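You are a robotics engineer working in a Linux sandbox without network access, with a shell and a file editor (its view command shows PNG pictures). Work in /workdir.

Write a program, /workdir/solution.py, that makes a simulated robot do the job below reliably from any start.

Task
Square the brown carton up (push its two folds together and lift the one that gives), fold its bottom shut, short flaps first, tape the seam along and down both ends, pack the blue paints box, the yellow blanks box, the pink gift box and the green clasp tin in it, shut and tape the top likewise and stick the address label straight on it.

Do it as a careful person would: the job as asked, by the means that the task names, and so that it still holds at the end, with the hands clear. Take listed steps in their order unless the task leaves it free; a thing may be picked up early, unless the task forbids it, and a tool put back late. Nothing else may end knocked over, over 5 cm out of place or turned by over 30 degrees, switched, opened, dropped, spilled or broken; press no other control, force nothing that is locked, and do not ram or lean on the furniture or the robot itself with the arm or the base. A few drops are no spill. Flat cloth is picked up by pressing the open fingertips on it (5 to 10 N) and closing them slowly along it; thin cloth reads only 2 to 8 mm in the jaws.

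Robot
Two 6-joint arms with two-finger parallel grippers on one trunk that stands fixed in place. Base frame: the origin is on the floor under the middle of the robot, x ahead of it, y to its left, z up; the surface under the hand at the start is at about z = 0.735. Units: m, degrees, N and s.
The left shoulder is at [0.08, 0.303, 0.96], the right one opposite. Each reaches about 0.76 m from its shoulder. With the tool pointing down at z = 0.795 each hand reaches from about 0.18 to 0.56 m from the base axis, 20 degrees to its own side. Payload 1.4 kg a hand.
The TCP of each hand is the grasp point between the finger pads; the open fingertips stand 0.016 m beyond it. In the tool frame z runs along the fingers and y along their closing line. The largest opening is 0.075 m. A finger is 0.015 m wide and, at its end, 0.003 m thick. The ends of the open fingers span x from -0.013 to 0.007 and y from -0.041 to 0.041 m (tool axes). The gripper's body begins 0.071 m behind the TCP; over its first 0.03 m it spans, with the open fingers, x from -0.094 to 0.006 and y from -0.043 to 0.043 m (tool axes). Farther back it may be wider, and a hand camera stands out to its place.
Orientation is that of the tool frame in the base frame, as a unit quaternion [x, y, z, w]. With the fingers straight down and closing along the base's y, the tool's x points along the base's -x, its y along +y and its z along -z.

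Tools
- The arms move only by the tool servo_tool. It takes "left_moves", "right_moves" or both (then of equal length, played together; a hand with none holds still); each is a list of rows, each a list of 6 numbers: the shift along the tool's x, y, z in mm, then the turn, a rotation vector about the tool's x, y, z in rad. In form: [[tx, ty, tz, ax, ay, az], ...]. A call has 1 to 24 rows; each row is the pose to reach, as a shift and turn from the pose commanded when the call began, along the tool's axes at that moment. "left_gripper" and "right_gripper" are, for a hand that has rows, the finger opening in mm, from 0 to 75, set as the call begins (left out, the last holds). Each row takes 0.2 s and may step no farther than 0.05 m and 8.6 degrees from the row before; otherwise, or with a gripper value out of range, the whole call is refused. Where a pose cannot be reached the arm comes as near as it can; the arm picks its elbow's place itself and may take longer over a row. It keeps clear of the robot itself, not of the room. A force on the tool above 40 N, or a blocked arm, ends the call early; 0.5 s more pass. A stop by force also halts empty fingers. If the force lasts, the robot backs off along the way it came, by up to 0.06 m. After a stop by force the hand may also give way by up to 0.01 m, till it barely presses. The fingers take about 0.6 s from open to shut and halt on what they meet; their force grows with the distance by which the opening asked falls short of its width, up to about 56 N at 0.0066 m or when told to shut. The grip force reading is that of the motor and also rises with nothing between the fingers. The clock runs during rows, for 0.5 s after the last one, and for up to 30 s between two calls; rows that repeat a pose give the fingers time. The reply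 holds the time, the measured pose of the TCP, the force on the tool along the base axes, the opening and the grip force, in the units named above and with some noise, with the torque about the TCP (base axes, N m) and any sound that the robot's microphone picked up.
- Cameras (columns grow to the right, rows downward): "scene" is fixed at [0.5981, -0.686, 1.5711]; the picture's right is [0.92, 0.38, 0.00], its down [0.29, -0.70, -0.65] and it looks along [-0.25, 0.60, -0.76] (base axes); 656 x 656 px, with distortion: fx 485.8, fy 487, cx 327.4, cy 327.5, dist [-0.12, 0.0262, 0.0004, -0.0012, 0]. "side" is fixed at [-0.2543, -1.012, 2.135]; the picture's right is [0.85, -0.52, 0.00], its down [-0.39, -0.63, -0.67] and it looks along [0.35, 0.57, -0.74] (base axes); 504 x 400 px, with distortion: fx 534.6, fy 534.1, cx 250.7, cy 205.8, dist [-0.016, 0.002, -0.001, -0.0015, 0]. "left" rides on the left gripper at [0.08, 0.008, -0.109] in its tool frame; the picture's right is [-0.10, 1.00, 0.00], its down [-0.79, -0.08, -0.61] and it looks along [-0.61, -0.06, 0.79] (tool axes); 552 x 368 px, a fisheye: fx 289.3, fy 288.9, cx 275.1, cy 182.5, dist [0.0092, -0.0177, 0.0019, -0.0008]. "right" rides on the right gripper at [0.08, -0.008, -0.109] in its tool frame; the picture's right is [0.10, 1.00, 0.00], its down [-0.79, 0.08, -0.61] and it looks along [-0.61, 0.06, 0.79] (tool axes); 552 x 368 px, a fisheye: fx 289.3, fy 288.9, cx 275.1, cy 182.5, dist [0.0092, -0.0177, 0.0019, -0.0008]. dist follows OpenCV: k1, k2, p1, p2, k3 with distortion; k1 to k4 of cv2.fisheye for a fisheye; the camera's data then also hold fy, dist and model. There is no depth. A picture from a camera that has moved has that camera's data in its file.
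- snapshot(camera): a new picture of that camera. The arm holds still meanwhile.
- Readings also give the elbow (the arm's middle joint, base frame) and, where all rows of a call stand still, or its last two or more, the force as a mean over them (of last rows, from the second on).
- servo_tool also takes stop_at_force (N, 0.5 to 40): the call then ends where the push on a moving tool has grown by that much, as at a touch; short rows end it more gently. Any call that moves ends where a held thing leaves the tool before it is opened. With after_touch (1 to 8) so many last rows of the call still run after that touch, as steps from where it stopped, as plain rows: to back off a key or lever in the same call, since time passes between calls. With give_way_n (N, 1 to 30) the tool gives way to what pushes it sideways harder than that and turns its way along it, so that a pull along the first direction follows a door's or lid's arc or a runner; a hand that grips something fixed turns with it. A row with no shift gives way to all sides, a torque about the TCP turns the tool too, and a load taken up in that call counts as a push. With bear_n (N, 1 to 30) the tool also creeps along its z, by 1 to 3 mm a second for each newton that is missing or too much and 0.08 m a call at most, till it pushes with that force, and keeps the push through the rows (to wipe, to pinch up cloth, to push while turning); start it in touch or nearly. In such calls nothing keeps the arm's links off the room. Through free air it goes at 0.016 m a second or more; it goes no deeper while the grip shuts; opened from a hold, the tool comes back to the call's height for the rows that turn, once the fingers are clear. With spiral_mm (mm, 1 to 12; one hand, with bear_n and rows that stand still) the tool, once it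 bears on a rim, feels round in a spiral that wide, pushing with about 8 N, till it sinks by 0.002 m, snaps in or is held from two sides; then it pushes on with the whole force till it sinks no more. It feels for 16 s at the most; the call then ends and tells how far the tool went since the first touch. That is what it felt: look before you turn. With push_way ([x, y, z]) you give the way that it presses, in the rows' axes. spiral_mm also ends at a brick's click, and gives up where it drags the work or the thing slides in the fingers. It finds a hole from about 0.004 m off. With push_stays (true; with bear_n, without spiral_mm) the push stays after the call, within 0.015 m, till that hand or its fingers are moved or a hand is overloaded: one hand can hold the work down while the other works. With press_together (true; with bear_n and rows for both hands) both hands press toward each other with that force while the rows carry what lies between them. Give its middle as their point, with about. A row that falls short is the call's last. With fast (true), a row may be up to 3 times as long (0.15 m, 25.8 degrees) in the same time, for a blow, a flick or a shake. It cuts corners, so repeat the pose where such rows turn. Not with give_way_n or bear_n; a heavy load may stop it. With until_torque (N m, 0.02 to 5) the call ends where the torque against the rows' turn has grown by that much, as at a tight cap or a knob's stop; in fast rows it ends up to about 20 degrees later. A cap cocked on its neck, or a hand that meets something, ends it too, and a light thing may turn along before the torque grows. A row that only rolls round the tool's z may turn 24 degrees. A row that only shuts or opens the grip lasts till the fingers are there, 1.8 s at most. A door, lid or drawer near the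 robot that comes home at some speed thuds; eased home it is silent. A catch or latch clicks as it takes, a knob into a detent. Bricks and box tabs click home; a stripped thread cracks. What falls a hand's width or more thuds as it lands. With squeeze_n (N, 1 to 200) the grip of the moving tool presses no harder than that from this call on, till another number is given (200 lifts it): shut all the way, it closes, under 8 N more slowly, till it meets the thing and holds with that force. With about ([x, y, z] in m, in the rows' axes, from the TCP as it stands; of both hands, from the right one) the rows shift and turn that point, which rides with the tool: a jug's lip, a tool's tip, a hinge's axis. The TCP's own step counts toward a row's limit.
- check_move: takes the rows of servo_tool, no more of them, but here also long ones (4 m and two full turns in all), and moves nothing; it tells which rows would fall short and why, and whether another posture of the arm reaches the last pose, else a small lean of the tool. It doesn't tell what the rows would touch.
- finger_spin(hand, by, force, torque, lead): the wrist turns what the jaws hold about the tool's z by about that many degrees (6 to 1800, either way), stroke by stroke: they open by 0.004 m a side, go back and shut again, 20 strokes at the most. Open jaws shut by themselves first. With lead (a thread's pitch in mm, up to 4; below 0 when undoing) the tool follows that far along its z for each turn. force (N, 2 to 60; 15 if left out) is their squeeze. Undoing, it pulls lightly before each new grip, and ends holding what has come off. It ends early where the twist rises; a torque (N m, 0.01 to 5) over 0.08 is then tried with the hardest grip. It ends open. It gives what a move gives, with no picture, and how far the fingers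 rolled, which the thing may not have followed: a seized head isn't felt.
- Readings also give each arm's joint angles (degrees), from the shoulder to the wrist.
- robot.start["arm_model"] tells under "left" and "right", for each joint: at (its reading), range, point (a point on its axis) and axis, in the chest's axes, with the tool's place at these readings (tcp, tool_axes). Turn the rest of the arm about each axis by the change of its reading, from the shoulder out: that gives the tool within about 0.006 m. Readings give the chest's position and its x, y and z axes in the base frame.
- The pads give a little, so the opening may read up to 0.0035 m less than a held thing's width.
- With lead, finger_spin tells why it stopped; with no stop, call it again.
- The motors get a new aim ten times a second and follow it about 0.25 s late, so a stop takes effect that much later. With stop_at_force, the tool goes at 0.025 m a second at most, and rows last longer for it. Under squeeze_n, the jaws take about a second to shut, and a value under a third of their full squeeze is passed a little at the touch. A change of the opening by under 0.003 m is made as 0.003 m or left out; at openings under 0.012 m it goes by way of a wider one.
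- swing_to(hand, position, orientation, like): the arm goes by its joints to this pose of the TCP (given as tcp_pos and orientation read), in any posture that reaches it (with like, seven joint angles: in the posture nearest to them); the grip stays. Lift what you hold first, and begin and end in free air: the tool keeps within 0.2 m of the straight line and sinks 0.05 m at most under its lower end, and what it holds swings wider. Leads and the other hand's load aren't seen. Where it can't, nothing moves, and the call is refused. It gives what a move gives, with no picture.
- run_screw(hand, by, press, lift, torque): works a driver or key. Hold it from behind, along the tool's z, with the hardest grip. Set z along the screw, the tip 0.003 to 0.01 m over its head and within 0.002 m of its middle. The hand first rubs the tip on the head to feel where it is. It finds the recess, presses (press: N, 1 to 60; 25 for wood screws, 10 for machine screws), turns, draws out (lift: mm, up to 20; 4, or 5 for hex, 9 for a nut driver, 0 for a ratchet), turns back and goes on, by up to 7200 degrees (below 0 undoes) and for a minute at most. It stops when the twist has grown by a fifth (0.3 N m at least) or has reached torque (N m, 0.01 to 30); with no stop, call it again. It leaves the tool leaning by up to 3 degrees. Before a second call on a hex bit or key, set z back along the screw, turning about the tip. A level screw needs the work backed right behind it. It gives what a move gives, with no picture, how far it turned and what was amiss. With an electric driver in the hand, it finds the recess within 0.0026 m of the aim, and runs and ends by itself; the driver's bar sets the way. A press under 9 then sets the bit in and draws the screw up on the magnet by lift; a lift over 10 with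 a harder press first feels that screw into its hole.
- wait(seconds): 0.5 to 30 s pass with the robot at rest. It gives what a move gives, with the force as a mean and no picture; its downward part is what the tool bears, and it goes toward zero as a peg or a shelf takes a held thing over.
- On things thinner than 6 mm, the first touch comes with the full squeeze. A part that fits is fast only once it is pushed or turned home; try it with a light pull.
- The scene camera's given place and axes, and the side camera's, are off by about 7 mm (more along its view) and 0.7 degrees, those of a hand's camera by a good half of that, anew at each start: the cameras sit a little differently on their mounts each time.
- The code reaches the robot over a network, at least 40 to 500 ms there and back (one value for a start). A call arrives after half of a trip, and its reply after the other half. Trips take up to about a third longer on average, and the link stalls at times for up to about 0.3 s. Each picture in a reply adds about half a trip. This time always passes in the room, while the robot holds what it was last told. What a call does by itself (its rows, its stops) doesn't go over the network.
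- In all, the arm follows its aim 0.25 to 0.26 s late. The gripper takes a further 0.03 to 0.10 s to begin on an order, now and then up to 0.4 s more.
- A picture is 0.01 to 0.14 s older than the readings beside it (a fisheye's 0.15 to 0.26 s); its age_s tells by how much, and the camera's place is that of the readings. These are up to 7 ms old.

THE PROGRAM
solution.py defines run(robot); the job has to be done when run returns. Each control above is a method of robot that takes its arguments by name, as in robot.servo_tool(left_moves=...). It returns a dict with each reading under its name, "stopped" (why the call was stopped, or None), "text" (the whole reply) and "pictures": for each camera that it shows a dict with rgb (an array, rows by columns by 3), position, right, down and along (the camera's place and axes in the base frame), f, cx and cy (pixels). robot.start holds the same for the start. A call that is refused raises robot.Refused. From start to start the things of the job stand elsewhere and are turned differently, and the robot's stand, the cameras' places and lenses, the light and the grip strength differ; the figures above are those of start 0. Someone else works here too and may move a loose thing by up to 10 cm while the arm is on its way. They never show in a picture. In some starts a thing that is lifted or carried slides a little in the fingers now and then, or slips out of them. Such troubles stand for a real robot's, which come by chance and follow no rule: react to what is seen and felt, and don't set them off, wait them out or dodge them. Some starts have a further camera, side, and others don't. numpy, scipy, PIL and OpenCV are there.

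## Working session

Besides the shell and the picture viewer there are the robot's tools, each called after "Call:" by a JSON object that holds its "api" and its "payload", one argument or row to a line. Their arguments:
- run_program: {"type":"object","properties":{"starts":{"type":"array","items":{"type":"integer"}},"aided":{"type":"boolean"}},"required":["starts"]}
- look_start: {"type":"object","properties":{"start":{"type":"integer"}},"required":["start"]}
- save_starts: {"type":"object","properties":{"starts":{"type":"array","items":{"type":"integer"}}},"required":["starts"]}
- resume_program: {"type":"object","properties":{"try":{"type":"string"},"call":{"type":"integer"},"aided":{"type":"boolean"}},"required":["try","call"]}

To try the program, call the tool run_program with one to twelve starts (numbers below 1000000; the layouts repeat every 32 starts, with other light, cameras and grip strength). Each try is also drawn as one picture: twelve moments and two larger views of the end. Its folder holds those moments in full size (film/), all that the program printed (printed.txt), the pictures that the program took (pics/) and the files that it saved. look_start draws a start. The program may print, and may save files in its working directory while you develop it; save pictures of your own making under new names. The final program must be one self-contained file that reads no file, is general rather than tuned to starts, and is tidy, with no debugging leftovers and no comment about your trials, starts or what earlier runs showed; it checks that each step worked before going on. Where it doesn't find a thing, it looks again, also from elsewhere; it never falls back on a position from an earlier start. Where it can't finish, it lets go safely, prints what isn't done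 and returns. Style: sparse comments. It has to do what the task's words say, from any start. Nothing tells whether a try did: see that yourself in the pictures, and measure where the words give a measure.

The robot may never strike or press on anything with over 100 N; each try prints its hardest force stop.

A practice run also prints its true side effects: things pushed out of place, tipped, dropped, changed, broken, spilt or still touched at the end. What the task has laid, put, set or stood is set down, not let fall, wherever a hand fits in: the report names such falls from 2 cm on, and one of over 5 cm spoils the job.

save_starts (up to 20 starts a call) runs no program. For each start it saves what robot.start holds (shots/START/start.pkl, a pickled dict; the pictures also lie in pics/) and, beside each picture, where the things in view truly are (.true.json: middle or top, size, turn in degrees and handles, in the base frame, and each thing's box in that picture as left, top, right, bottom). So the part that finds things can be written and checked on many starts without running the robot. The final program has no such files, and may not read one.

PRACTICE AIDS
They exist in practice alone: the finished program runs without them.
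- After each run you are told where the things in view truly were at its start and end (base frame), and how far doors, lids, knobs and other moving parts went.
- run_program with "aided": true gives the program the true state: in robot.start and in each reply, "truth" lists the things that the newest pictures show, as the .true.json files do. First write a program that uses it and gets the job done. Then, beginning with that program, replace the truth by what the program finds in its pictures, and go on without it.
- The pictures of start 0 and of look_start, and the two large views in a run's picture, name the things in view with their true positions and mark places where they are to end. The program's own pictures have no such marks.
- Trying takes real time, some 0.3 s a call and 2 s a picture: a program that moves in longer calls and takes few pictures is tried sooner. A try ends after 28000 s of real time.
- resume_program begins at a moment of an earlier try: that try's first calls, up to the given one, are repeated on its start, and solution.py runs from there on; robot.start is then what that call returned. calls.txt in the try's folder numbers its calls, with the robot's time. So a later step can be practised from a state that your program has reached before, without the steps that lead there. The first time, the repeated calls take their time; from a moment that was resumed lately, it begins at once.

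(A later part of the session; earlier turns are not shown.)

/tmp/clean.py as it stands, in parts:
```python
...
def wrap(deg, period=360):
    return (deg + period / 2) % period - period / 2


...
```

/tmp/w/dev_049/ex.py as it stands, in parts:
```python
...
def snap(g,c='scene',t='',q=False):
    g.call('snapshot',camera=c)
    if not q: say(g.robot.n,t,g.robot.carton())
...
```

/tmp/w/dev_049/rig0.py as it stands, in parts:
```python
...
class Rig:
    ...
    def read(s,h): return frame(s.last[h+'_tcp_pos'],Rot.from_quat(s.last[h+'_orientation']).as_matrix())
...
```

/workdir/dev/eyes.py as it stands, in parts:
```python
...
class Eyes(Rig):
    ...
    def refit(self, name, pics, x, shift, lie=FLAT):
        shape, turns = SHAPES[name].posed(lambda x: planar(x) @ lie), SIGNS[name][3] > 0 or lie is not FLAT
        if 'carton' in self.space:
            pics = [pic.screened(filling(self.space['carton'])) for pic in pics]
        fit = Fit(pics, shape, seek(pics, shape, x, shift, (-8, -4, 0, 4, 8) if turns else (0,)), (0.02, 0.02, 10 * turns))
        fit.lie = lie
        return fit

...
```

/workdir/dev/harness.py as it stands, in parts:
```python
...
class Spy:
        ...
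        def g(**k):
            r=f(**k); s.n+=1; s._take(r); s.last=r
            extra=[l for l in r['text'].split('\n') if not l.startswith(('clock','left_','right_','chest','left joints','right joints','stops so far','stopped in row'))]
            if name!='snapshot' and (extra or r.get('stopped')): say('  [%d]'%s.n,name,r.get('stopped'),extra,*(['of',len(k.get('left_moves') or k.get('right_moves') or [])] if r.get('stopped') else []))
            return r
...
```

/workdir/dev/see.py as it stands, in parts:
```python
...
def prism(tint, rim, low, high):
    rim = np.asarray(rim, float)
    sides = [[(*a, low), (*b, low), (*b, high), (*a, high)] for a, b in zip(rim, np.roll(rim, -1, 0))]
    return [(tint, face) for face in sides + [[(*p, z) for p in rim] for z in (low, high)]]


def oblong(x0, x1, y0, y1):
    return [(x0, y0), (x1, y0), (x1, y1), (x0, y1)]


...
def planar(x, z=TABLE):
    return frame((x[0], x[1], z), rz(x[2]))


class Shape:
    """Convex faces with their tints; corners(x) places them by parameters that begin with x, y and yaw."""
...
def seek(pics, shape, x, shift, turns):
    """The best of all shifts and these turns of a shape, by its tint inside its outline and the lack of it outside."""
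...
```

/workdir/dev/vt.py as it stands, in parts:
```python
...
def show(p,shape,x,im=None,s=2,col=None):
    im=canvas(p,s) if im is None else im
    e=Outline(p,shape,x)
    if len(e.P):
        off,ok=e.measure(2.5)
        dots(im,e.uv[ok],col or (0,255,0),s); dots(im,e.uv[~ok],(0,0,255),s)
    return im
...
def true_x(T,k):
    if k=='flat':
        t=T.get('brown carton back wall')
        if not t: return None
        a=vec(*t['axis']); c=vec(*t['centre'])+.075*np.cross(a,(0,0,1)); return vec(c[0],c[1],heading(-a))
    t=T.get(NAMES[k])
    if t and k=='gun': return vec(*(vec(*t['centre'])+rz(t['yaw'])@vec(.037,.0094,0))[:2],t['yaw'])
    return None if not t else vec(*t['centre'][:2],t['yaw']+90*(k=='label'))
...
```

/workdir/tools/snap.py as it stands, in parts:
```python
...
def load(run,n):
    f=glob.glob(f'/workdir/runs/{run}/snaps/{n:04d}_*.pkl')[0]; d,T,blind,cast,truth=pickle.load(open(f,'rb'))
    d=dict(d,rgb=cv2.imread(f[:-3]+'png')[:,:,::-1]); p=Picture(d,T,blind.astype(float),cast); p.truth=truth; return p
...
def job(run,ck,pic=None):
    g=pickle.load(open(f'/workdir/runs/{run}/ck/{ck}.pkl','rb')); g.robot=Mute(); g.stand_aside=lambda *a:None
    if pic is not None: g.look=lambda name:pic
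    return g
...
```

```bash
cd /workdir && ls runs/101_start248/snaps | grep right | tail -12 | tr '\n' ' '; cat tools/snap.py dev/vt.py dev/things.py
```

```text
0882_right.pkl 0882_right.png 0891_right.pkl 0891_right.png 0901_right.pkl 0901_right.png 0910_right.pkl 0910_right.png 0918_right.pkl 0918_right.png 0926_right.pkl 0926_right.png """offline: a Job whose look() replays a saved picture"""
import sys,os,glob; sys.path.insert(0,'/workdir/dev'); os.makedirs('/tmp/dry',exist_ok=True); os.chdir('/tmp/dry')
from vt import *
from work import *
import harness
def load(run,n):
    f=glob.glob(f'/workdir/runs/{run}/snaps/{n:04d}_*.pkl')[0]; d,T,blind,cast,truth=pickle.load(open(f,'rb'))
    d=dict(d,rgb=cv2.imread(f[:-3]+'png')[:,:,::-1]); p=Picture(d,T,blind.astype(float),cast); p.truth=truth; return p
class Mute:
    n=0
    def __getattr__(s,k): return lambda *a,**b:''
def job(run,ck,pic=None):
    g=pickle.load(open(f'/workdir/runs/{run}/ck/{ck}.pkl','rb')); g.robot=Mute(); g.stand_aside=lambda *a:None
    if pic is not None: g.look=lambda name:pic
    return g
harness._log=sys.stdout
"""offline vision helpers"""
from eyes import *
from dbg import start,truth,canvas,dots,mont,text,line
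import pickle,time
np.set_printoptions(precision=3,suppress=True,linewidth=200)
def blind(st,own=None,cal=None):
    out=[]
    for n,s in (('left',1),('right',-1)):
        a=Arm(n,s,st)
        if n==own: out.append(placed(a.read,hand_balls(a.width)[:30])+(0,0,0,.002)); continue
        P=forward(s,a.aim)[1]
        out+= [a.shape()(a.aim)+(0,0,0,.018),np.c_[np.linspace(P[0],P[2],8),np.full(8,.05)]]
    out.append(np.c_[grid((-.04,.05),np.linspace(-.36,.36,13),.92).reshape(-1,3),np.full(26,.075)]); out.append(np.array([(0,0,z,.05) for z in np.arange(1,1.7,.05)]))
    return np.vstack(out)
def pic(st,c): return Picture(st['pictures'][c],View(st['pictures'][c]).T,blind(st,c))
def show(p,shape,x,im=None,s=2,col=None):
    im=canvas(p,s) if im is None else im
    e=Outline(p,shape,x)
    if len(e.P):
        off,ok=e.measure(2.5)
        dots(im,e.uv[ok],col or (0,255,0),s); dots(im,e.uv[~ok],(0,0,255),s)
    return im
def crop(im,p,P,r,s=2):
    u,v=(p.pixel(np.array(P,float))*s).astype(int); r=int(r*s)
    return cv2.getRectSubPix(im,(2*r,2*r),(float(u),float(v)))
NAMES={'blue':'blue paints box','yellow':'yellow blanks box','pink':'pink gift box','green':'green clasp tin','gun':'red tape gun','label':'address label'}
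def true_x(T,k):
    if k=='flat':
        t=T.get('brown carton back wall')
        if not t: return None
        a=vec(*t['axis']); c=vec(*t['centre'])+.075*np.cross(a,(0,0,1)); return vec(c[0],c[1],heading(-a))
    t=T.get(NAMES[k])
    if t and k=='gun': return vec(*(vec(*t['centre'])+rz(t['yaw'])@vec(.037,.0094,0))[:2],t['yaw'])
    return None if not t else vec(*t['centre'][:2],t['yaw']+90*(k=='label'))
def true_pic(st,c,T):
    p=pic(st,c); faces=[]
    for k in ('blue','yellow','pink','green','flat','label'):
        x=true_x(T,k)
        if x is not None:
            S=SHAPES[k]; n=1 if k=='label' else 99
            faces+=list(zip(S.tints[:n],S.corners(x)[:n]))
    S=Shape(faces); M=frame((.45,.1,TABLE))
    D=lambda x:M@frame((x[0],x[1],x[3]),rz(x[2])@rx(x[4])@ry(x[5]))@inv(M)
    S=S.posed(D); x=seek([p],S,np.zeros(6),.04,(-1.5,0,1.5)); f=Fit([p],S,x,(.03,.03,2,.015,1,1),(8,6,4,3,2.5,2.5))
    p.T=inv(D(f.x))@p.T; p.fit=f
    return p
from see import *

HALF_LONG, HALF_SHORT, FLAP, CARD = 0.11, 0.075, 0.076, 0.0035
GOODS = {'blue': (0.095, 0.045, 0.038), 'yellow': (0.085, 0.05, 0.034), 'pink': (0.07, 0.05, 0.028), 'green': (0.047, 0.047, 0.034)}
LABEL_HIGH = 0.075
OPEN, SHUT, FLAT = (0, 0, 0, 0), (90, 90, 90, 90), np.eye(4)


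def flat_faces():
    """The carton lying flat: the fold that gives at -y, the bottom flaps at -x."""
    def face(x0, x1, y0, y1):
        return 'card', [(x, y, np.interp(y, (0.035, 0.185), (0.0128, 0.007))) for x, y in oblong(x0, x1, y0, y1)]

    faces = [face(-0.051, 0.051, -0.185, 0.035), face(-0.047, 0.047, 0.035, 0.185)]
    for s in (-1, 1):
        faces += [face(s * 0.051, s * 0.127, -0.182, 0.032), face(s * 0.047, s * 0.123, 0.038, 0.182)]
    return faces


def carton_faces(shear, upper, lower):
    """Walls and flaps about the walls' middle; the flaps' angles count inward and are those at +x, -x, +y and -y."""
    across, faces = rz(-shear)[:, 1] * HALF_SHORT, []
    ends = ((1, -1), (1, 1)), ((-1, 1), (-1, -1)), ((1, 1), (-1, 1)), ((-1, -1), (1, -1))
    for pair, high, above, below in zip(ends, (0.047, 0.047, 0.051, 0.051), upper, lower):
        a, b = (vec(i * HALF_LONG, 0, 0) + j * across for i, j in pair)
        along = unit(b - a)
        out = vec(along[1], -along[0], 0)
        a, b = a + (out - along) * CARD / 2, b + (out + along) * CARD / 2
        faces.append([a - high * UP, b - high * UP, b + high * UP, a + high * UP])
        for way, angle in ((UP, np.radians(above)), (-UP, np.radians(below))):
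            p, q = a + 0.004 * along + high * way, b - 0.004 * along + high * way
            flap = (FLAP + CARD / 2 * np.sin(angle)) * (np.cos(angle) * way - np.sin(angle) * out)
            faces.append([p, q, q + flap, p + flap])
    return np.array(faces)


def carton_shape(pose, lower):
    """The carton by x, y, yaw, shear and the angles of its upper flaps; pose gives its frame from them."""
    return Shape([('card', face) for face in carton_faces(0, OPEN, lower)], lambda x: at(pose(x), carton_faces(x[3], x[4:], lower)))


def carton_bulk(B, upper, lower):
    boxes = [(B, (0.112, 0.077, 0.053))]
    for k, face in enumerate(at(B, carton_faces(0, upper, lower))):
        if k % 3:
            along, out = face[1] - face[0], face[3] - face[0]
            R = np.column_stack([unit(along), unit(out), unit(np.cross(along, out))])
            boxes.append((frame(face.mean(0), R), (np.linalg.norm(along) / 2, FLAP / 2, CARD / 2)))
    return boxes


def tube(x):
    """The frame of the carton that lies where the flat one lay and has been raised to a shear."""
    middle = rx(-x[3]) @ vec(0, 0, HALF_SHORT) + (0, HALF_SHORT, CARD / 2)
    return planar(x) @ frame(middle, np.array([(0, 0, 1), (1, 0, 0), (0, 1, 0)]))


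def goods_faces(tint):
    long, wide, high = GOODS[tint]
    return prism(tint, circle(0, 0, long / 2) if long == wide else oblong(-long / 2, long / 2, -wide / 2, wide / 2), 0, high)


SHAPES = {tint: Shape(goods_faces(tint)) for tint in GOODS}
SHAPES['flat'] = Shape(flat_faces())
SHAPES['gun'] = Shape(prism('red', oblong(-0.189, -0.06, -0.0374, -0.0174), 0.016, 0.043) + prism('roll', circle(0, 0, 0.0535), 0.006, 0.054)
                      + [('red', [(*p, 0.0545) for p in circle(0, 0, 0.036)])])
SHAPES['label'] = Shape([('white', [(*p, LABEL_HIGH) for p in oblong(-0.057, 0.057, -0.038, 0.038)])]
                        + prism('dark', oblong(-0.024, 0.084, -0.059, 0.059), 0, 0.0726))

# The room that each thing takes, as boxes (middle, half sizes) in its own frame.
BULK = {tint: [((0, 0, size[2] / 2), np.divide(size, 2))] for tint, size in GOODS.items()}
BULK['flat'] = [((0, 0, 0.006), (0.127, 0.185, 0.007))]
BULK['gun'] = [((-0.124, -0.027, 0.029), (0.066, 0.012, 0.016)), ((0, 0, 0.029), (0.05, 0.05, 0.029)),
               ((0.078, -0.025, 0.029), (0.04, 0.046, 0.029))]
BULK['label'] = [((0.03, 0, 0.038), (0.056, 0.06, 0.038)), ((0, 0, 0.07), (0.057, 0.038, 0.007))]


def bulk_of(name, x, lie=FLAT):
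    return [(planar(x) @ lie @ frame(middle), half) for middle, half in BULK[name]]


def resting(name, R):
    """The frame of a thing that is turned by R and rests on z = 0, with the part that is grasped over the origin."""
    middle = R @ BULK[name][0][0]
    return frame((-middle[0], -middle[1], -(SHAPES[name].faces @ R[2]).min()), R)


# The ways in which a thing may come to lie when it is dropped.
LIES = {tint: [FLAT, resting(tint, rx(90)), resting(tint, ry(90))][:3 - (tint == 'green')] for tint in GOODS}
LIES['gun'] = [FLAT] + [resting('gun', R) for R in (rx(180), rx(-90) @ rz(-21.6), rx(90) @ rz(6.6))]
```

```bash
cd /workdir && cat dev/see.py
```

```text
from rig import *
import copy

# Hue, its tolerance and the saturations at which a tint begins to count and counts fully, against the table's grey.
TINTS = {'card': (58, 13, 0.18, 0.31), 'tape': (62, 12, 0.48, 0.66), 'roll': (58, 16, 0.07, 0.2), 'red': (11, 13, 0.12, 0.3), 'pink': (-14, 13, 0.08, 0.2),
         'yellow': (81, 9, 0.2, 0.4), 'green': (140, 15, 0.23, 0.36), 'blue': (212, 25, 0.06, 0.14)}


def ramp(x, low, high):
    return np.clip((x - low) / (high - low), 0, 1)


def units(v):
    return v / (np.linalg.norm(v, axis=-1, keepdims=True) + 1e-12)


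def grid(xs, ys, z=0.0):
    return np.stack(np.broadcast_arrays(np.asarray(xs)[:, None], np.asarray(ys)[None], z), -1).astype(float)


def sample(image, uv):
    places = np.asarray(uv, np.float32).reshape(-1, 2)
    padded = np.resize(places, (len(places) // 1000 + 1, 1000, 2))
    values = cv2.remap(image, padded, None, cv2.INTER_LINEAR, borderMode=cv2.BORDER_REPLICATE)
    return values.reshape(-1, *image.shape[2:])[:len(places)].reshape(uv.shape[:-1] + image.shape[2:])


def behind(eye, P, balls):
    """Which of the points these spheres hide from the eye."""
    centres, hidden = balls[:, :3] - eye, [np.zeros(0, bool)]
    for first in range(0, len(P), 4000):
        rays = P[first:first + 4000] - eye
        along = units(rays) @ centres.T
        reached = np.clip(along, 0, np.linalg.norm(rays, axis=1, keepdims=True))
        hidden.append(((centres ** 2).sum(1) + reached * (reached - 2 * along) < balls[:, 3] ** 2).any(1))
    return np.concatenate(hidden)


class Picture(View):
    """A view with its colours told against the table's, and the spheres of the robot that may hide things in it."""

    def __init__(self, data, T, blind, cast=None):
        super().__init__(data)
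        self.T, self.blind, self.maps = T, blind, {}
        smooth = cv2.GaussianBlur(self.rgb.astype(np.float32), (0, 0), 0.7) + 4
        chroma, grey = -np.diff(np.log(smooth), axis=2), smooth.mean(2)
        table = grid(np.linspace(0.3, 0.75, 40), np.linspace(-0.55, 0.5, 80), TABLE).reshape(-1, 3)
        uv = self.pixel(table[self.shows(table)])
        tints, greys = sample(chroma, uv), sample(grey, uv)
        self.cast = vec(0.03, 0.03) if cast is None else cast
        for radius in (0.16, 0.08, 0.05, 0.035, 0.035) if cast is None else (0.035,):
            plain = (np.abs(tints - self.cast).max(1) < radius) & (greys > 70)
            if cast is None and plain.any():
                self.cast = np.median(tints[plain], 0)
        self.grey = grey / (np.median(greys[plain]) if plain.sum() > 20 else 160)
        self.chroma = chroma - self.cast.astype(np.float32)
        self.colour = np.dstack([grey, -2 * np.diff(smooth, axis=2)])

    def tint(self, name):
        if name not in self.maps:
            a, b = self.chroma[..., 0], self.chroma[..., 1]
            strength = np.hypot(a, b)
            if name in TINTS:
                hue, off, low, high = TINTS[name]
                match = ramp(np.abs(wrap(np.degrees(np.arctan2(b, a)) - hue)), off + 4, off - 4) * ramp(strength, low, high)
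                match *= ramp(self.grey, 0.15, 0.3)
            else:
                low, high = {'white': (0.7, 1.35), 'dark': (0.7, 0.5), 'table': (0.4, 0.6)}[name]
                match = ramp(self.grey, low, high) * ramp(strength, *{'table': (0.1, 0.05)}.get(name, (0.35, 0.2)))
            self.maps[name] = match.astype(np.float32)
        return self.maps[name]

    def shows(self, P):
        eye, uv = self.T[:3, 3], self.pixel(P)
        framed = (units(P - eye) @ self.T[:3, 2] > 0.3) & (uv > 3).all(1) & (uv < (self.w - 4, self.h - 4)).all(1)
        return framed & ~behind(eye, P, self.blind)

    def screened(self, balls):
        pic = copy.copy(self)
        pic.blind = np.vstack([self.blind, balls])
        return pic


def polygon(corners, size=16):
    return np.array(list(corners) + [corners[-1]] * (size - len(corners)), float)


def prism(tint, rim, low, high):
    rim = np.asarray(rim, float)
    sides = [[(*a, low), (*b, low), (*b, high), (*a, high)] for a, b in zip(rim, np.roll(rim, -1, 0))]
    return [(tint, face) for face in sides + [[(*p, z) for p in rim] for z in (low, high)]]


def oblong(x0, x1, y0, y1):
    return [(x0, y0), (x1, y0), (x1, y1), (x0, y1)]


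def circle(x, y, r):
    return [(x + 1.013 * r * np.cos(a), y + 1.013 * r * np.sin(a)) for a in np.arange(16) * np.pi / 8]


def planar(x, z=TABLE):
    return frame((x[0], x[1], z), rz(x[2]))


class Shape:
    """Convex faces with their tints; corners(x) places them by parameters that begin with x, y and yaw."""

    def __init__(self, faces, corners=None):
        size = max(len(face) for _, face in faces)
        self.tints = np.array([tint for tint, _ in faces])
        self.faces = np.array([polygon(face, size) for _, face in faces])
        self.corners = corners or (lambda x: at(planar(x), self.faces))

    def posed(self, pose):
        return Shape(list(zip(self.tints, self.faces)), lambda x: at(pose(x), self.faces))


class Outline:
    """Points on those edges of a shape that a picture should show."""

    def __init__(self, pic, shape, x, gap=4):
        self.pic, faces, eye = pic, shape.corners(x), pic.T[:3, 3]
        edges = np.roll(faces, -1, 1) - faces
        middles, normals = faces.mean(1), units(np.cross(edges[:, 0], edges[:, 1]))
        inward = np.cross(normals[:, None], edges)
        pitch = np.linalg.norm(middles.mean(0) - eye) / pic.f[0]
        lengths = np.linalg.norm(edges, axis=2)
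        counts = np.ceil(lengths / max(gap * pitch, lengths.sum() / 900)).astype(int).ravel()
        index = np.repeat(np.arange(counts.size), counts)
        share = ((np.arange(len(index)) - (np.cumsum(counts) - counts)[index] + 0.5) / counts[index])[:, None]
        f, k = np.divmod(index, faces.shape[1])
        P = faces[f, k] + share * edges[f, k]
        out = units(np.cross(edges[f, k], P - eye))
        out *= np.sign((out * (P - middles[f])).sum(1, keepdims=True)) * np.linalg.norm(P - eye, axis=1, keepdims=True) / pic.f[0]

        def first(Q):
            depth = ((middles - eye) * normals).sum(1) / ((Q - eye) @ normals.T + 1e-12)
            hits = eye + depth.T[..., None] * (Q - eye)
            within = (hits @ inward.transpose(0, 2, 1) - (faces * inward).sum(2)[:, None] > -1e-12).all(2).T
            depth = np.where(within & (depth > 0), depth, np.inf)
            return np.where(depth.min(1) < np.inf, depth.argmin(1), -1), depth.min(1)

        (inner, _), (outer, depth) = first(P - 1.5 * out), first(P + 1.5 * out)
        alike = (outer >= 0) & (shape.tints[outer] == shape.tints[f])
        bent = np.abs((normals[outer] * normals[f]).sum(1)) < 0.8
        keep = (inner == f) & (depth > 0.985) & (~alike | bent)
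        self.whole = (keep & ~alike).sum()
        keep &= pic.shows(P) & pic.shows(P + 3 * out)
        self.f, self.k, self.share, self.alike = f[keep], k[keep], share[keep], alike[keep]
        self.tints, self.P = shape.tints[self.f], P[keep]
        self.uv = pic.pixel(self.P)
        along = pic.pixel(self.P + 1e-3 * units(edges[f, k][keep])) - self.uv
        self.normal = units(along[:, ::-1] * (1, -1))
        self.normal *= np.sign(((pic.pixel(self.P + out[keep]) - self.uv) * self.normal).sum(1, keepdims=True))

    def pixels(self, faces):
        a, b = faces[self.f, self.k], faces[self.f, (self.k + 1) % faces.shape[1]]
        return self.pic.pixel(a + self.share * (b - a))

    def evidence(self, uv):
        found = np.zeros(uv.shape[:-1], np.float32)
        for tint in set(self.tints):
            found[self.tints == tint] = sample(self.pic.tint(tint), uv[self.tints == tint])
        return found

    def measure(self, reach):
        """How many pixels outside each point the picture's edge lies, and whether one was found."""
        steps = np.arange(-reach - 2.5, reach + 2.6, 0.5)
        line = self.uv[:, None] + self.normal[:, None] * steps[:, None]
        colour, tint = sample(self.pic.colour, line), self.evidence(line)
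        before, after = colour[:, 2:-8] + colour[:, 4:-6], colour[:, 6:-4] + colour[:, 8:-2]
        step = np.linalg.norm(before - after, axis=2)
        contrast = step / np.maximum(before[..., 0], after[..., 0]).clip(120)
        gate = tint[:, :-10] * np.where(self.alike[:, None], tint[:, 10:], 1 - 0.75 * tint[:, 10:])
        peak = (step > np.roll(step, 1, 1)) & (step >= np.roll(step, -1, 1))
        peak[:, [0, -1]] = False
        steps = steps[5:-5]
        score = peak * gate * np.minimum(contrast, 0.25) * (1 - 0.4 * (steps / reach) ** 2)
        i, best = np.arange(len(line)), score.argmax(1).clip(1, len(steps) - 2)
        a, b, c = (step[i, best + d] for d in (-1, 0, 1))
        offset = steps[best] + np.clip(0.25 * (a - c) / np.minimum(a - 2 * b + c, -1e-6), -0.25, 0.25)
        return offset, (score[i, best] > 0.045) & (~self.alike | (reach < 4))


def seek(pics, shape, x, shift, turns):
    """The best of all shifts and these turns of a shape, by its tint inside its outline and the lack of it outside."""
    moves = grid(*[np.linspace(-shift, shift, 1 + 2 * min(9, int(shift / 0.004 + 1)))] * 2).reshape(-1, 3)
    best = (-np.inf, x)
    for yaw in turns:
        trial, score = np.r_[x[:2], x[2] + yaw, x[3:]], np.zeros(len(moves))
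        for pic in pics:
            edge = Outline(pic, shape, trial)
            if len(edge.P):
                spacing = max(1.0, shift / 18 * pic.f[0] / np.linalg.norm(edge.P.mean(0) - pic.T[:3, 3]))
                uv = pic.pixel(edge.P[:, None] + moves)
                for d in (1.3 * spacing, 3 * spacing + 1):
                    across = d * edge.normal[:, None]
                    score += (edge.evidence(uv - across) - edge.evidence(uv + across))[~edge.alike].sum(0)
        best = max(best, (score.max(), np.r_[trial[:2] + moves[score.argmax(), :2], trial[2:]]), key=lambda b: b[0])
    return best[1]


def likeness(pics, shape, x):
    """How much of a shape's outline has its tint inside and not outside."""
    total = 0
    for edge in (Outline(pic, shape, x) for pic in pics):
        inside, outside = (edge.evidence(edge.uv + d * edge.normal)[~edge.alike] for d in (-2, 3))
        total += (inside - outside - 0.35).sum()
    return total


class Fit:
    """A shape's parameters drawn onto the edges in pictures; support is the share of its outline that they bear out."""

    def __init__(self, pics, shape, x, spread, reaches=(6, 4, 3, 2.5), prior=None):
        x, spread = np.array(x, float), np.array(spread, float)
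        prior, free = x.copy() if prior is None else prior, np.nonzero(spread)[0]
        for reach in reaches:
            nudged = [shape.corners(x + 1e-3 * spread[i] * (np.arange(len(x)) == i)) for i in free]
            parts, self.shown = [], 0
            for pic in pics:
                edge = Outline(pic, shape, x)
                slopes = np.array([((edge.pixels(c) - edge.uv) * edge.normal).sum(1) * 1e3 for c in nudged]).T
                parts.append((slopes, *edge.measure(reach), ~edge.alike))
                self.shown = max(self.shown, (~edge.alike).sum() / (edge.whole + 1))
            slopes, offset, found, rim = (np.concatenate(p) for p in zip(*parts))
            step, lag = np.zeros(len(free)), (prior - x)[free] / spread[free]
            for scale in np.geomspace(reach, max(0.6, reach / 5), 8):
                weight = 0.5 * found / (1 + ((offset - slopes @ step) / scale) ** 2)
                self.sureness = slopes.T * weight @ slopes
                step = np.linalg.solve(self.sureness + np.eye(len(free)), slopes.T * weight @ offset + lag)
            x[free] += step * spread[free]
        self.x, self.sureness = x, self.sureness / np.outer(spread[free], spread[free])
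        self.count = int((found & rim & (np.abs(offset - slopes @ step) < 1.5)).sum())
        self.support = self.count / max(rim.sum(), 12)
```

```bash
cd /workdir && cat > /tmp/g1.py <<'E'
exec(open('/workdir/tools/snap.py').read())
ims=[]
for n in (882,891):
    p=load('101_start248',n); g=job('101_start248',862); x=vec(.313,-.382,-78.98)
    fit=g.refit('gun',[p],x,.025); print(fit.x,fit.support,fit.count,fit.shown)
    ims.append(show(p,SHAPES['gun'],fit.x,s=1.6)); ims.append(show(p,SHAPES['gun'],x,s=1.6))
cv2.imwrite('/tmp/m.png',np.vstack([np.hstack(ims[:2]),np.hstack(ims[2:])]))
E
python3 /tmp/g1.py
```

```text
[  0.314  -0.385 -78.75 ] 0.47019867549668876 71 0.7089201877934272
[  0.314  -0.39  -78.814] 0.37333333333333335 56 0.6976744186046512
```

View /tmp/m.png

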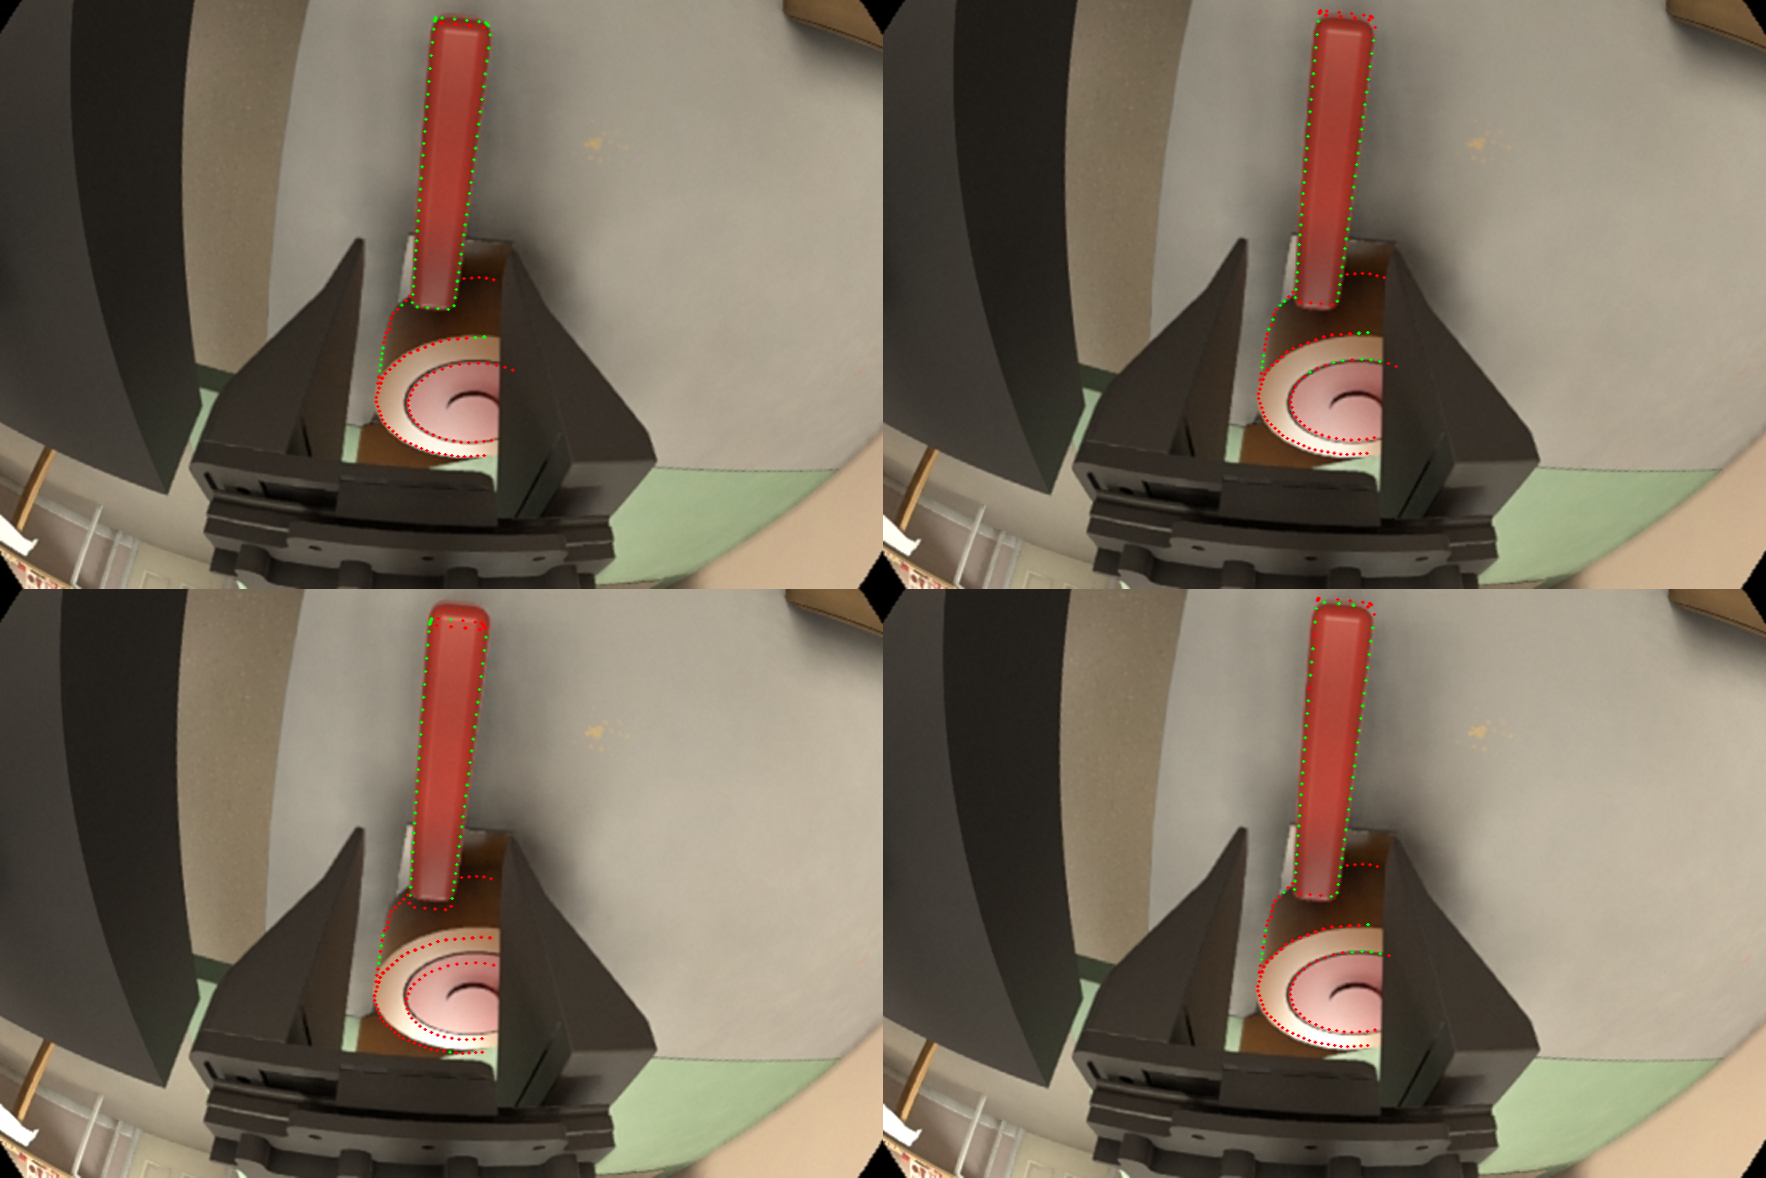

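```bash
cd /workdir && cat > /tmp/g2.py <<'E'
exec(open('/workdir/tools/snap.py').read())
import re
H=Shape(prism('red', oblong(-0.189, -0.06, -0.0374, -0.0174), 0.016, 0.043))
rows=[]
for f in sorted(glob.glob('/workdir/runs/0[89]*/snaps/*_right.pkl')+glob.glob('/workdir/runs/10*/snaps/*_right.pkl')):
    d,T,bl,cast,truth=pickle.load(open(f,'rb'))
    if not truth: continue
    tr={t['name']:t for t in truth}; t=tr.get('red tape gun')
    if not t or abs(t['centre'][2]-.764)>.003: continue
    x=true_x(tr,'gun'); h=at(planar(x),(-.1,-.027,.03))
    if np.linalg.norm(h-T[:3,3])>.26 or T[2,3]-TABLE<.17: continue
    run,n=f.split('/')[3],int(f.split('/')[-1][:4]); p=load(run,n); out=[]
    for S in (SHAPES['gun'],H):
        fit=Fit([p],S,seek([p],S,x,.025,(-8,-4,0,4,8)),(.02,.02,10))
        e=(inv(planar(x))@planar(fit.x))@vec(-.1,-.027,0,1)-vec(-.1,-.027,0,1)
        out+=[fit.support,fit.count,fit.shown,e[0]*1000,e[1]*1000,wrap(fit.x[2]-x[2])]
    rows.append((run,n,(inv(planar(x))@T)[0,3]>-.1,*out))
pickle.dump(rows,open('/tmp/gunrows.pkl','wb'))
A=np.array([r[2:] for r in rows],float); print(len(A))
for side in (0,1):
    B=A[A[:,0]==side]; print('camera on roll side' if side else 'camera on handle side',len(B))
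    for k,name in ((1,'full'),(7,'handle')): print(name,'support pct',np.percentile(B[:,k],(0,5,25,50)).round(2),'count',B[:,k+1].min(),'shown',B[:,k+2].min().round(2),'err mean',B[:,k+3:k+6].mean(0).round(1),'sd',B[:,k+3:k+6].std(0).round(1))
    print('diff',np.percentile(np.abs(B[:,4]-B[:,10]),(50,90,100)).round(1),np.percentile(np.abs(B[:,5]-B[:,11]),(50,90,100)).round(1))
for r in rows:
    if min(r[3],r[9])<.52 or abs(r[6]-r[12])>6: print(r[0],r[1],r[2],np.round(r[3:9],2),np.round(r[9:],2))
E
time python3 /tmp/g2.py | head -50
```

```text
228
camera on handle side 87
full support pct [0.   0.   0.37 0.66] count 0.0 shown 0.0 err mean [-1.  -4.5 -1. ] sd [13.1  5.   2.7]
handle support pct [0.   0.   0.69 0.87] count 0.0 shown 0.0 err mean [-4.  -4.3 -1. ] sd [11.9  5.   2.9]
diff [ 1.  20.1 39.1] [0.2 0.6 7.6]
camera on roll side 141
full support pct [0.   0.   0.78 0.87] count 0.0 shown 0.0 err mean [-2.  -2.9 -0.9] sd [10.3  5.6  2.8]
handle support pct [0.   0.   0.68 0.8 ] count 0.0 shown 0.0 err mean [-1.4 -2.6 -0.8] sd [11.6  5.6  2.9]
diff [ 1.7  3.1 21.4] [0.3 0.7 3.6]
082_start132 48 False [  0.     0.     0.   -34.29  -1.87  -8.  ] [  0.     0.     0.   -34.29  -1.87  -8.  ]
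082_start132 97 False [  0.33  46.     0.64 -23.77  -2.9    0.37] [ 0.9  97.    0.77  1.18 -2.63  0.49]
082_start132 708 False [  0.26  34.     0.62 -13.22  -1.93   0.79] [  0.69  64.     0.66 -21.81  -2.31   0.74]
082_start132 717 False [  0.36  47.     0.61 -12.39  -2.57   1.32] [ 0.87 97.    0.83  1.99 -2.33  0.91]
082_start132 726 False [  0.32  44.     0.64 -23.48  -3.07   1.21] [  0.9   84.     0.66 -18.21  -3.17   0.9 ]
082_start132 735 False [  0.3   42.     0.64 -17.08  -3.12   1.32] [  0.92  87.     0.68 -18.33  -3.23   0.98]
082_start138 51 True [  0.     0.     0.   -28.64  -9.93  -8.  ] [  0.     0.     0.   -28.64  -9.93  -8.  ]
082_start138 61 False [  0.     0.     0.   -28.64  -9.93  -8.  ] [  0.     0.     0.   -28.64  -9.93  -8.  ]
082_start138 96 False [ 0.5  75.    0.7  11.73 -6.82 -0.12] [ 0.52 65.    0.99 10.8  -6.57  0.15]
082_start138 679 True [ 0.52 62.    0.6   2.   -6.68  0.16] [ 0.46 56.    0.99  4.44 -5.28  0.12]
082_start139 53 True [  0.     0.     0.   -22.04 -15.47  -8.  ] [  0.     0.     0.   -22.04 -15.47  -8.  ]
082_start139 137 False [ 0.5  67.    0.66  5.75 -6.93  0.78] [ 0.7  75.    0.87  6.62 -6.71  1.11]
082_start141 52 True [  0.     0.     0.   -28.64  -9.93  -8.  ] [  0.     0.     0.   -28.64  -9.93  -8.  ]
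082_start141 59 False [  0.     0.     0.   -28.64  -9.93  -8.  ] [  0.     0.     0.   -28.64  -9.93  -8.  ]
089_start43 55 True [  0.     0.     0.   -22.04 -15.47  -8.  ] [  0.     0.     0.   -22.04 -15.47  -8.  ]
089_start43 535 False [  0.86 118.     0.67 -13.16  -7.5   -0.29] [  0.65  63.     0.84 -20.47  -7.44  -0.72]
089_start49 54 True [  0.     0.     0.   -28.64  -9.93  -8.  ] [  0.     0.     0.   -28.64  -9.93  -8.  ]
089_start49 60 False [ 0.92 59.    0.3  10.5  -2.33  3.85] [  0.     0.     0.   -28.64  -9.93  -8.  ]
089_start49 115 False [ 0.45 67.    0.71 11.58 -9.    0.02] [ 0.53 66.    0.99 12.45 -8.79  0.29]
089_start49 295 True [ 0.55 63.    0.57 -0.04 -8.15  0.89] [ 0.47 58.    0.99  2.11 -6.49  0.92]
089_start49 404 True [ 0.49 59.    0.61 -0.48 -8.82  1.42] [ 0.59 70.    0.99 -6.15 -7.53  1.42]
089_start51 49 False [  0.     0.     0.   -23.06 -14.78  -8.  ] [  0.     0.     0.   -23.06 -14.78  -8.  ]
089_start51 52 True [  0.     0.     0.   -23.06 -14.78  -8.  ] [  0.     0.     0.   -23.06 -14.78  -8.  ]
089_start51 636 True [ 1.   18.    0.08  9.67 -4.9   2.97] [ 0.    0.    0.   28.99 -1.32 -8.  ]
089_start63 50 True [  0.     0.     0.   -30.26  -8.07  -8.  ] [  0.     0.     0.   -30.26  -8.07  -8.  ]
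089_start63 57 False [  0.     0.     0.   -30.26  -8.07  -8.  ] [  0.     0.     0.   -30.26  -8.07  -8.  ]
089_start63 137 False [ 0.65 91.    0.69  5.73  5.68 -0.79] [ 0.92 87.    0.81 -7.14  6.11 -0.25]
089_start63 558 True [ 0.    0.    0.   23.07 -9.93 -8.  ] [ 0.    0.    0.   23.07 -9.93 -8.  ]
089_start63 871 False [  0.84 114.     0.67   4.04  -6.43  -0.49] [ 0.82 75.    0.75 -7.76 -6.31 -0.55]
099_start238 54 True [  0.     0.     0.   -22.55 -15.13  -8.  ] [  0.     0.     0.   -22.55 -15.13  -8.  ]
099_start238 63 False [  0.     0.     0.   -22.55 -15.13  -8.  ] [  0.     0.     0.   -22.55 -15.13  -8.  ]
099_start240 56 True [  0.     0.     0.   -31.75  -6.1   -8.  ] [  0.     0.     0.   -31.75  -6.1   -8.  ]
099_start240 593 True [ 0.    0.    0.   29.26 -0.76 -8.  ] [ 0.    0.    0.   29.26 -0.76 -8.  ]
099_start240 879 False [  0.87 125.     0.67   0.29  -1.79  -0.39] [  0.9   87.     0.83 -11.39  -1.66  -0.23]
099_start244 54 True [  0.     0.     0.   -28.64  -9.93  -8.  ] [  0.     0.     0.   -28.64  -9.93  -8.  ]
099_start244 60 False [  0.     0.     0.   -28.64  -9.93  -8.  ] [  0.     0.     0.   -28.64  -9.93  -8.  ]
099_start244 95 False [ 0.66 93.    0.67  2.21  1.76 -0.21] [  0.91  86.     0.81 -13.84   1.96   0.28]
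099_start245 539 True [ 0.82 37.    0.23  7.64  1.04  1.77] [ 0.    0.    0.   28.99 -1.32 -8.  ]
099_start245 827 False [  0.89 124.     0.67   0.27  -1.15  -0.55] [  0.73  61.     0.71 -25.1   -0.98  -0.47]
101_start238 54 True [  0.     0.     0.   -22.55 -15.13  -8.  ] [  0.     0.     0.   -22.55 -15.13  -8.  ]
101_start238 63 False [  0.     0.     0.   -22.55 -15.13  -8.  ] [  0.     0.     0.   -22.55 -15.13  -8.  ]
real	0m42.569s
user	1m0.122s
sys	0m0.973s
```

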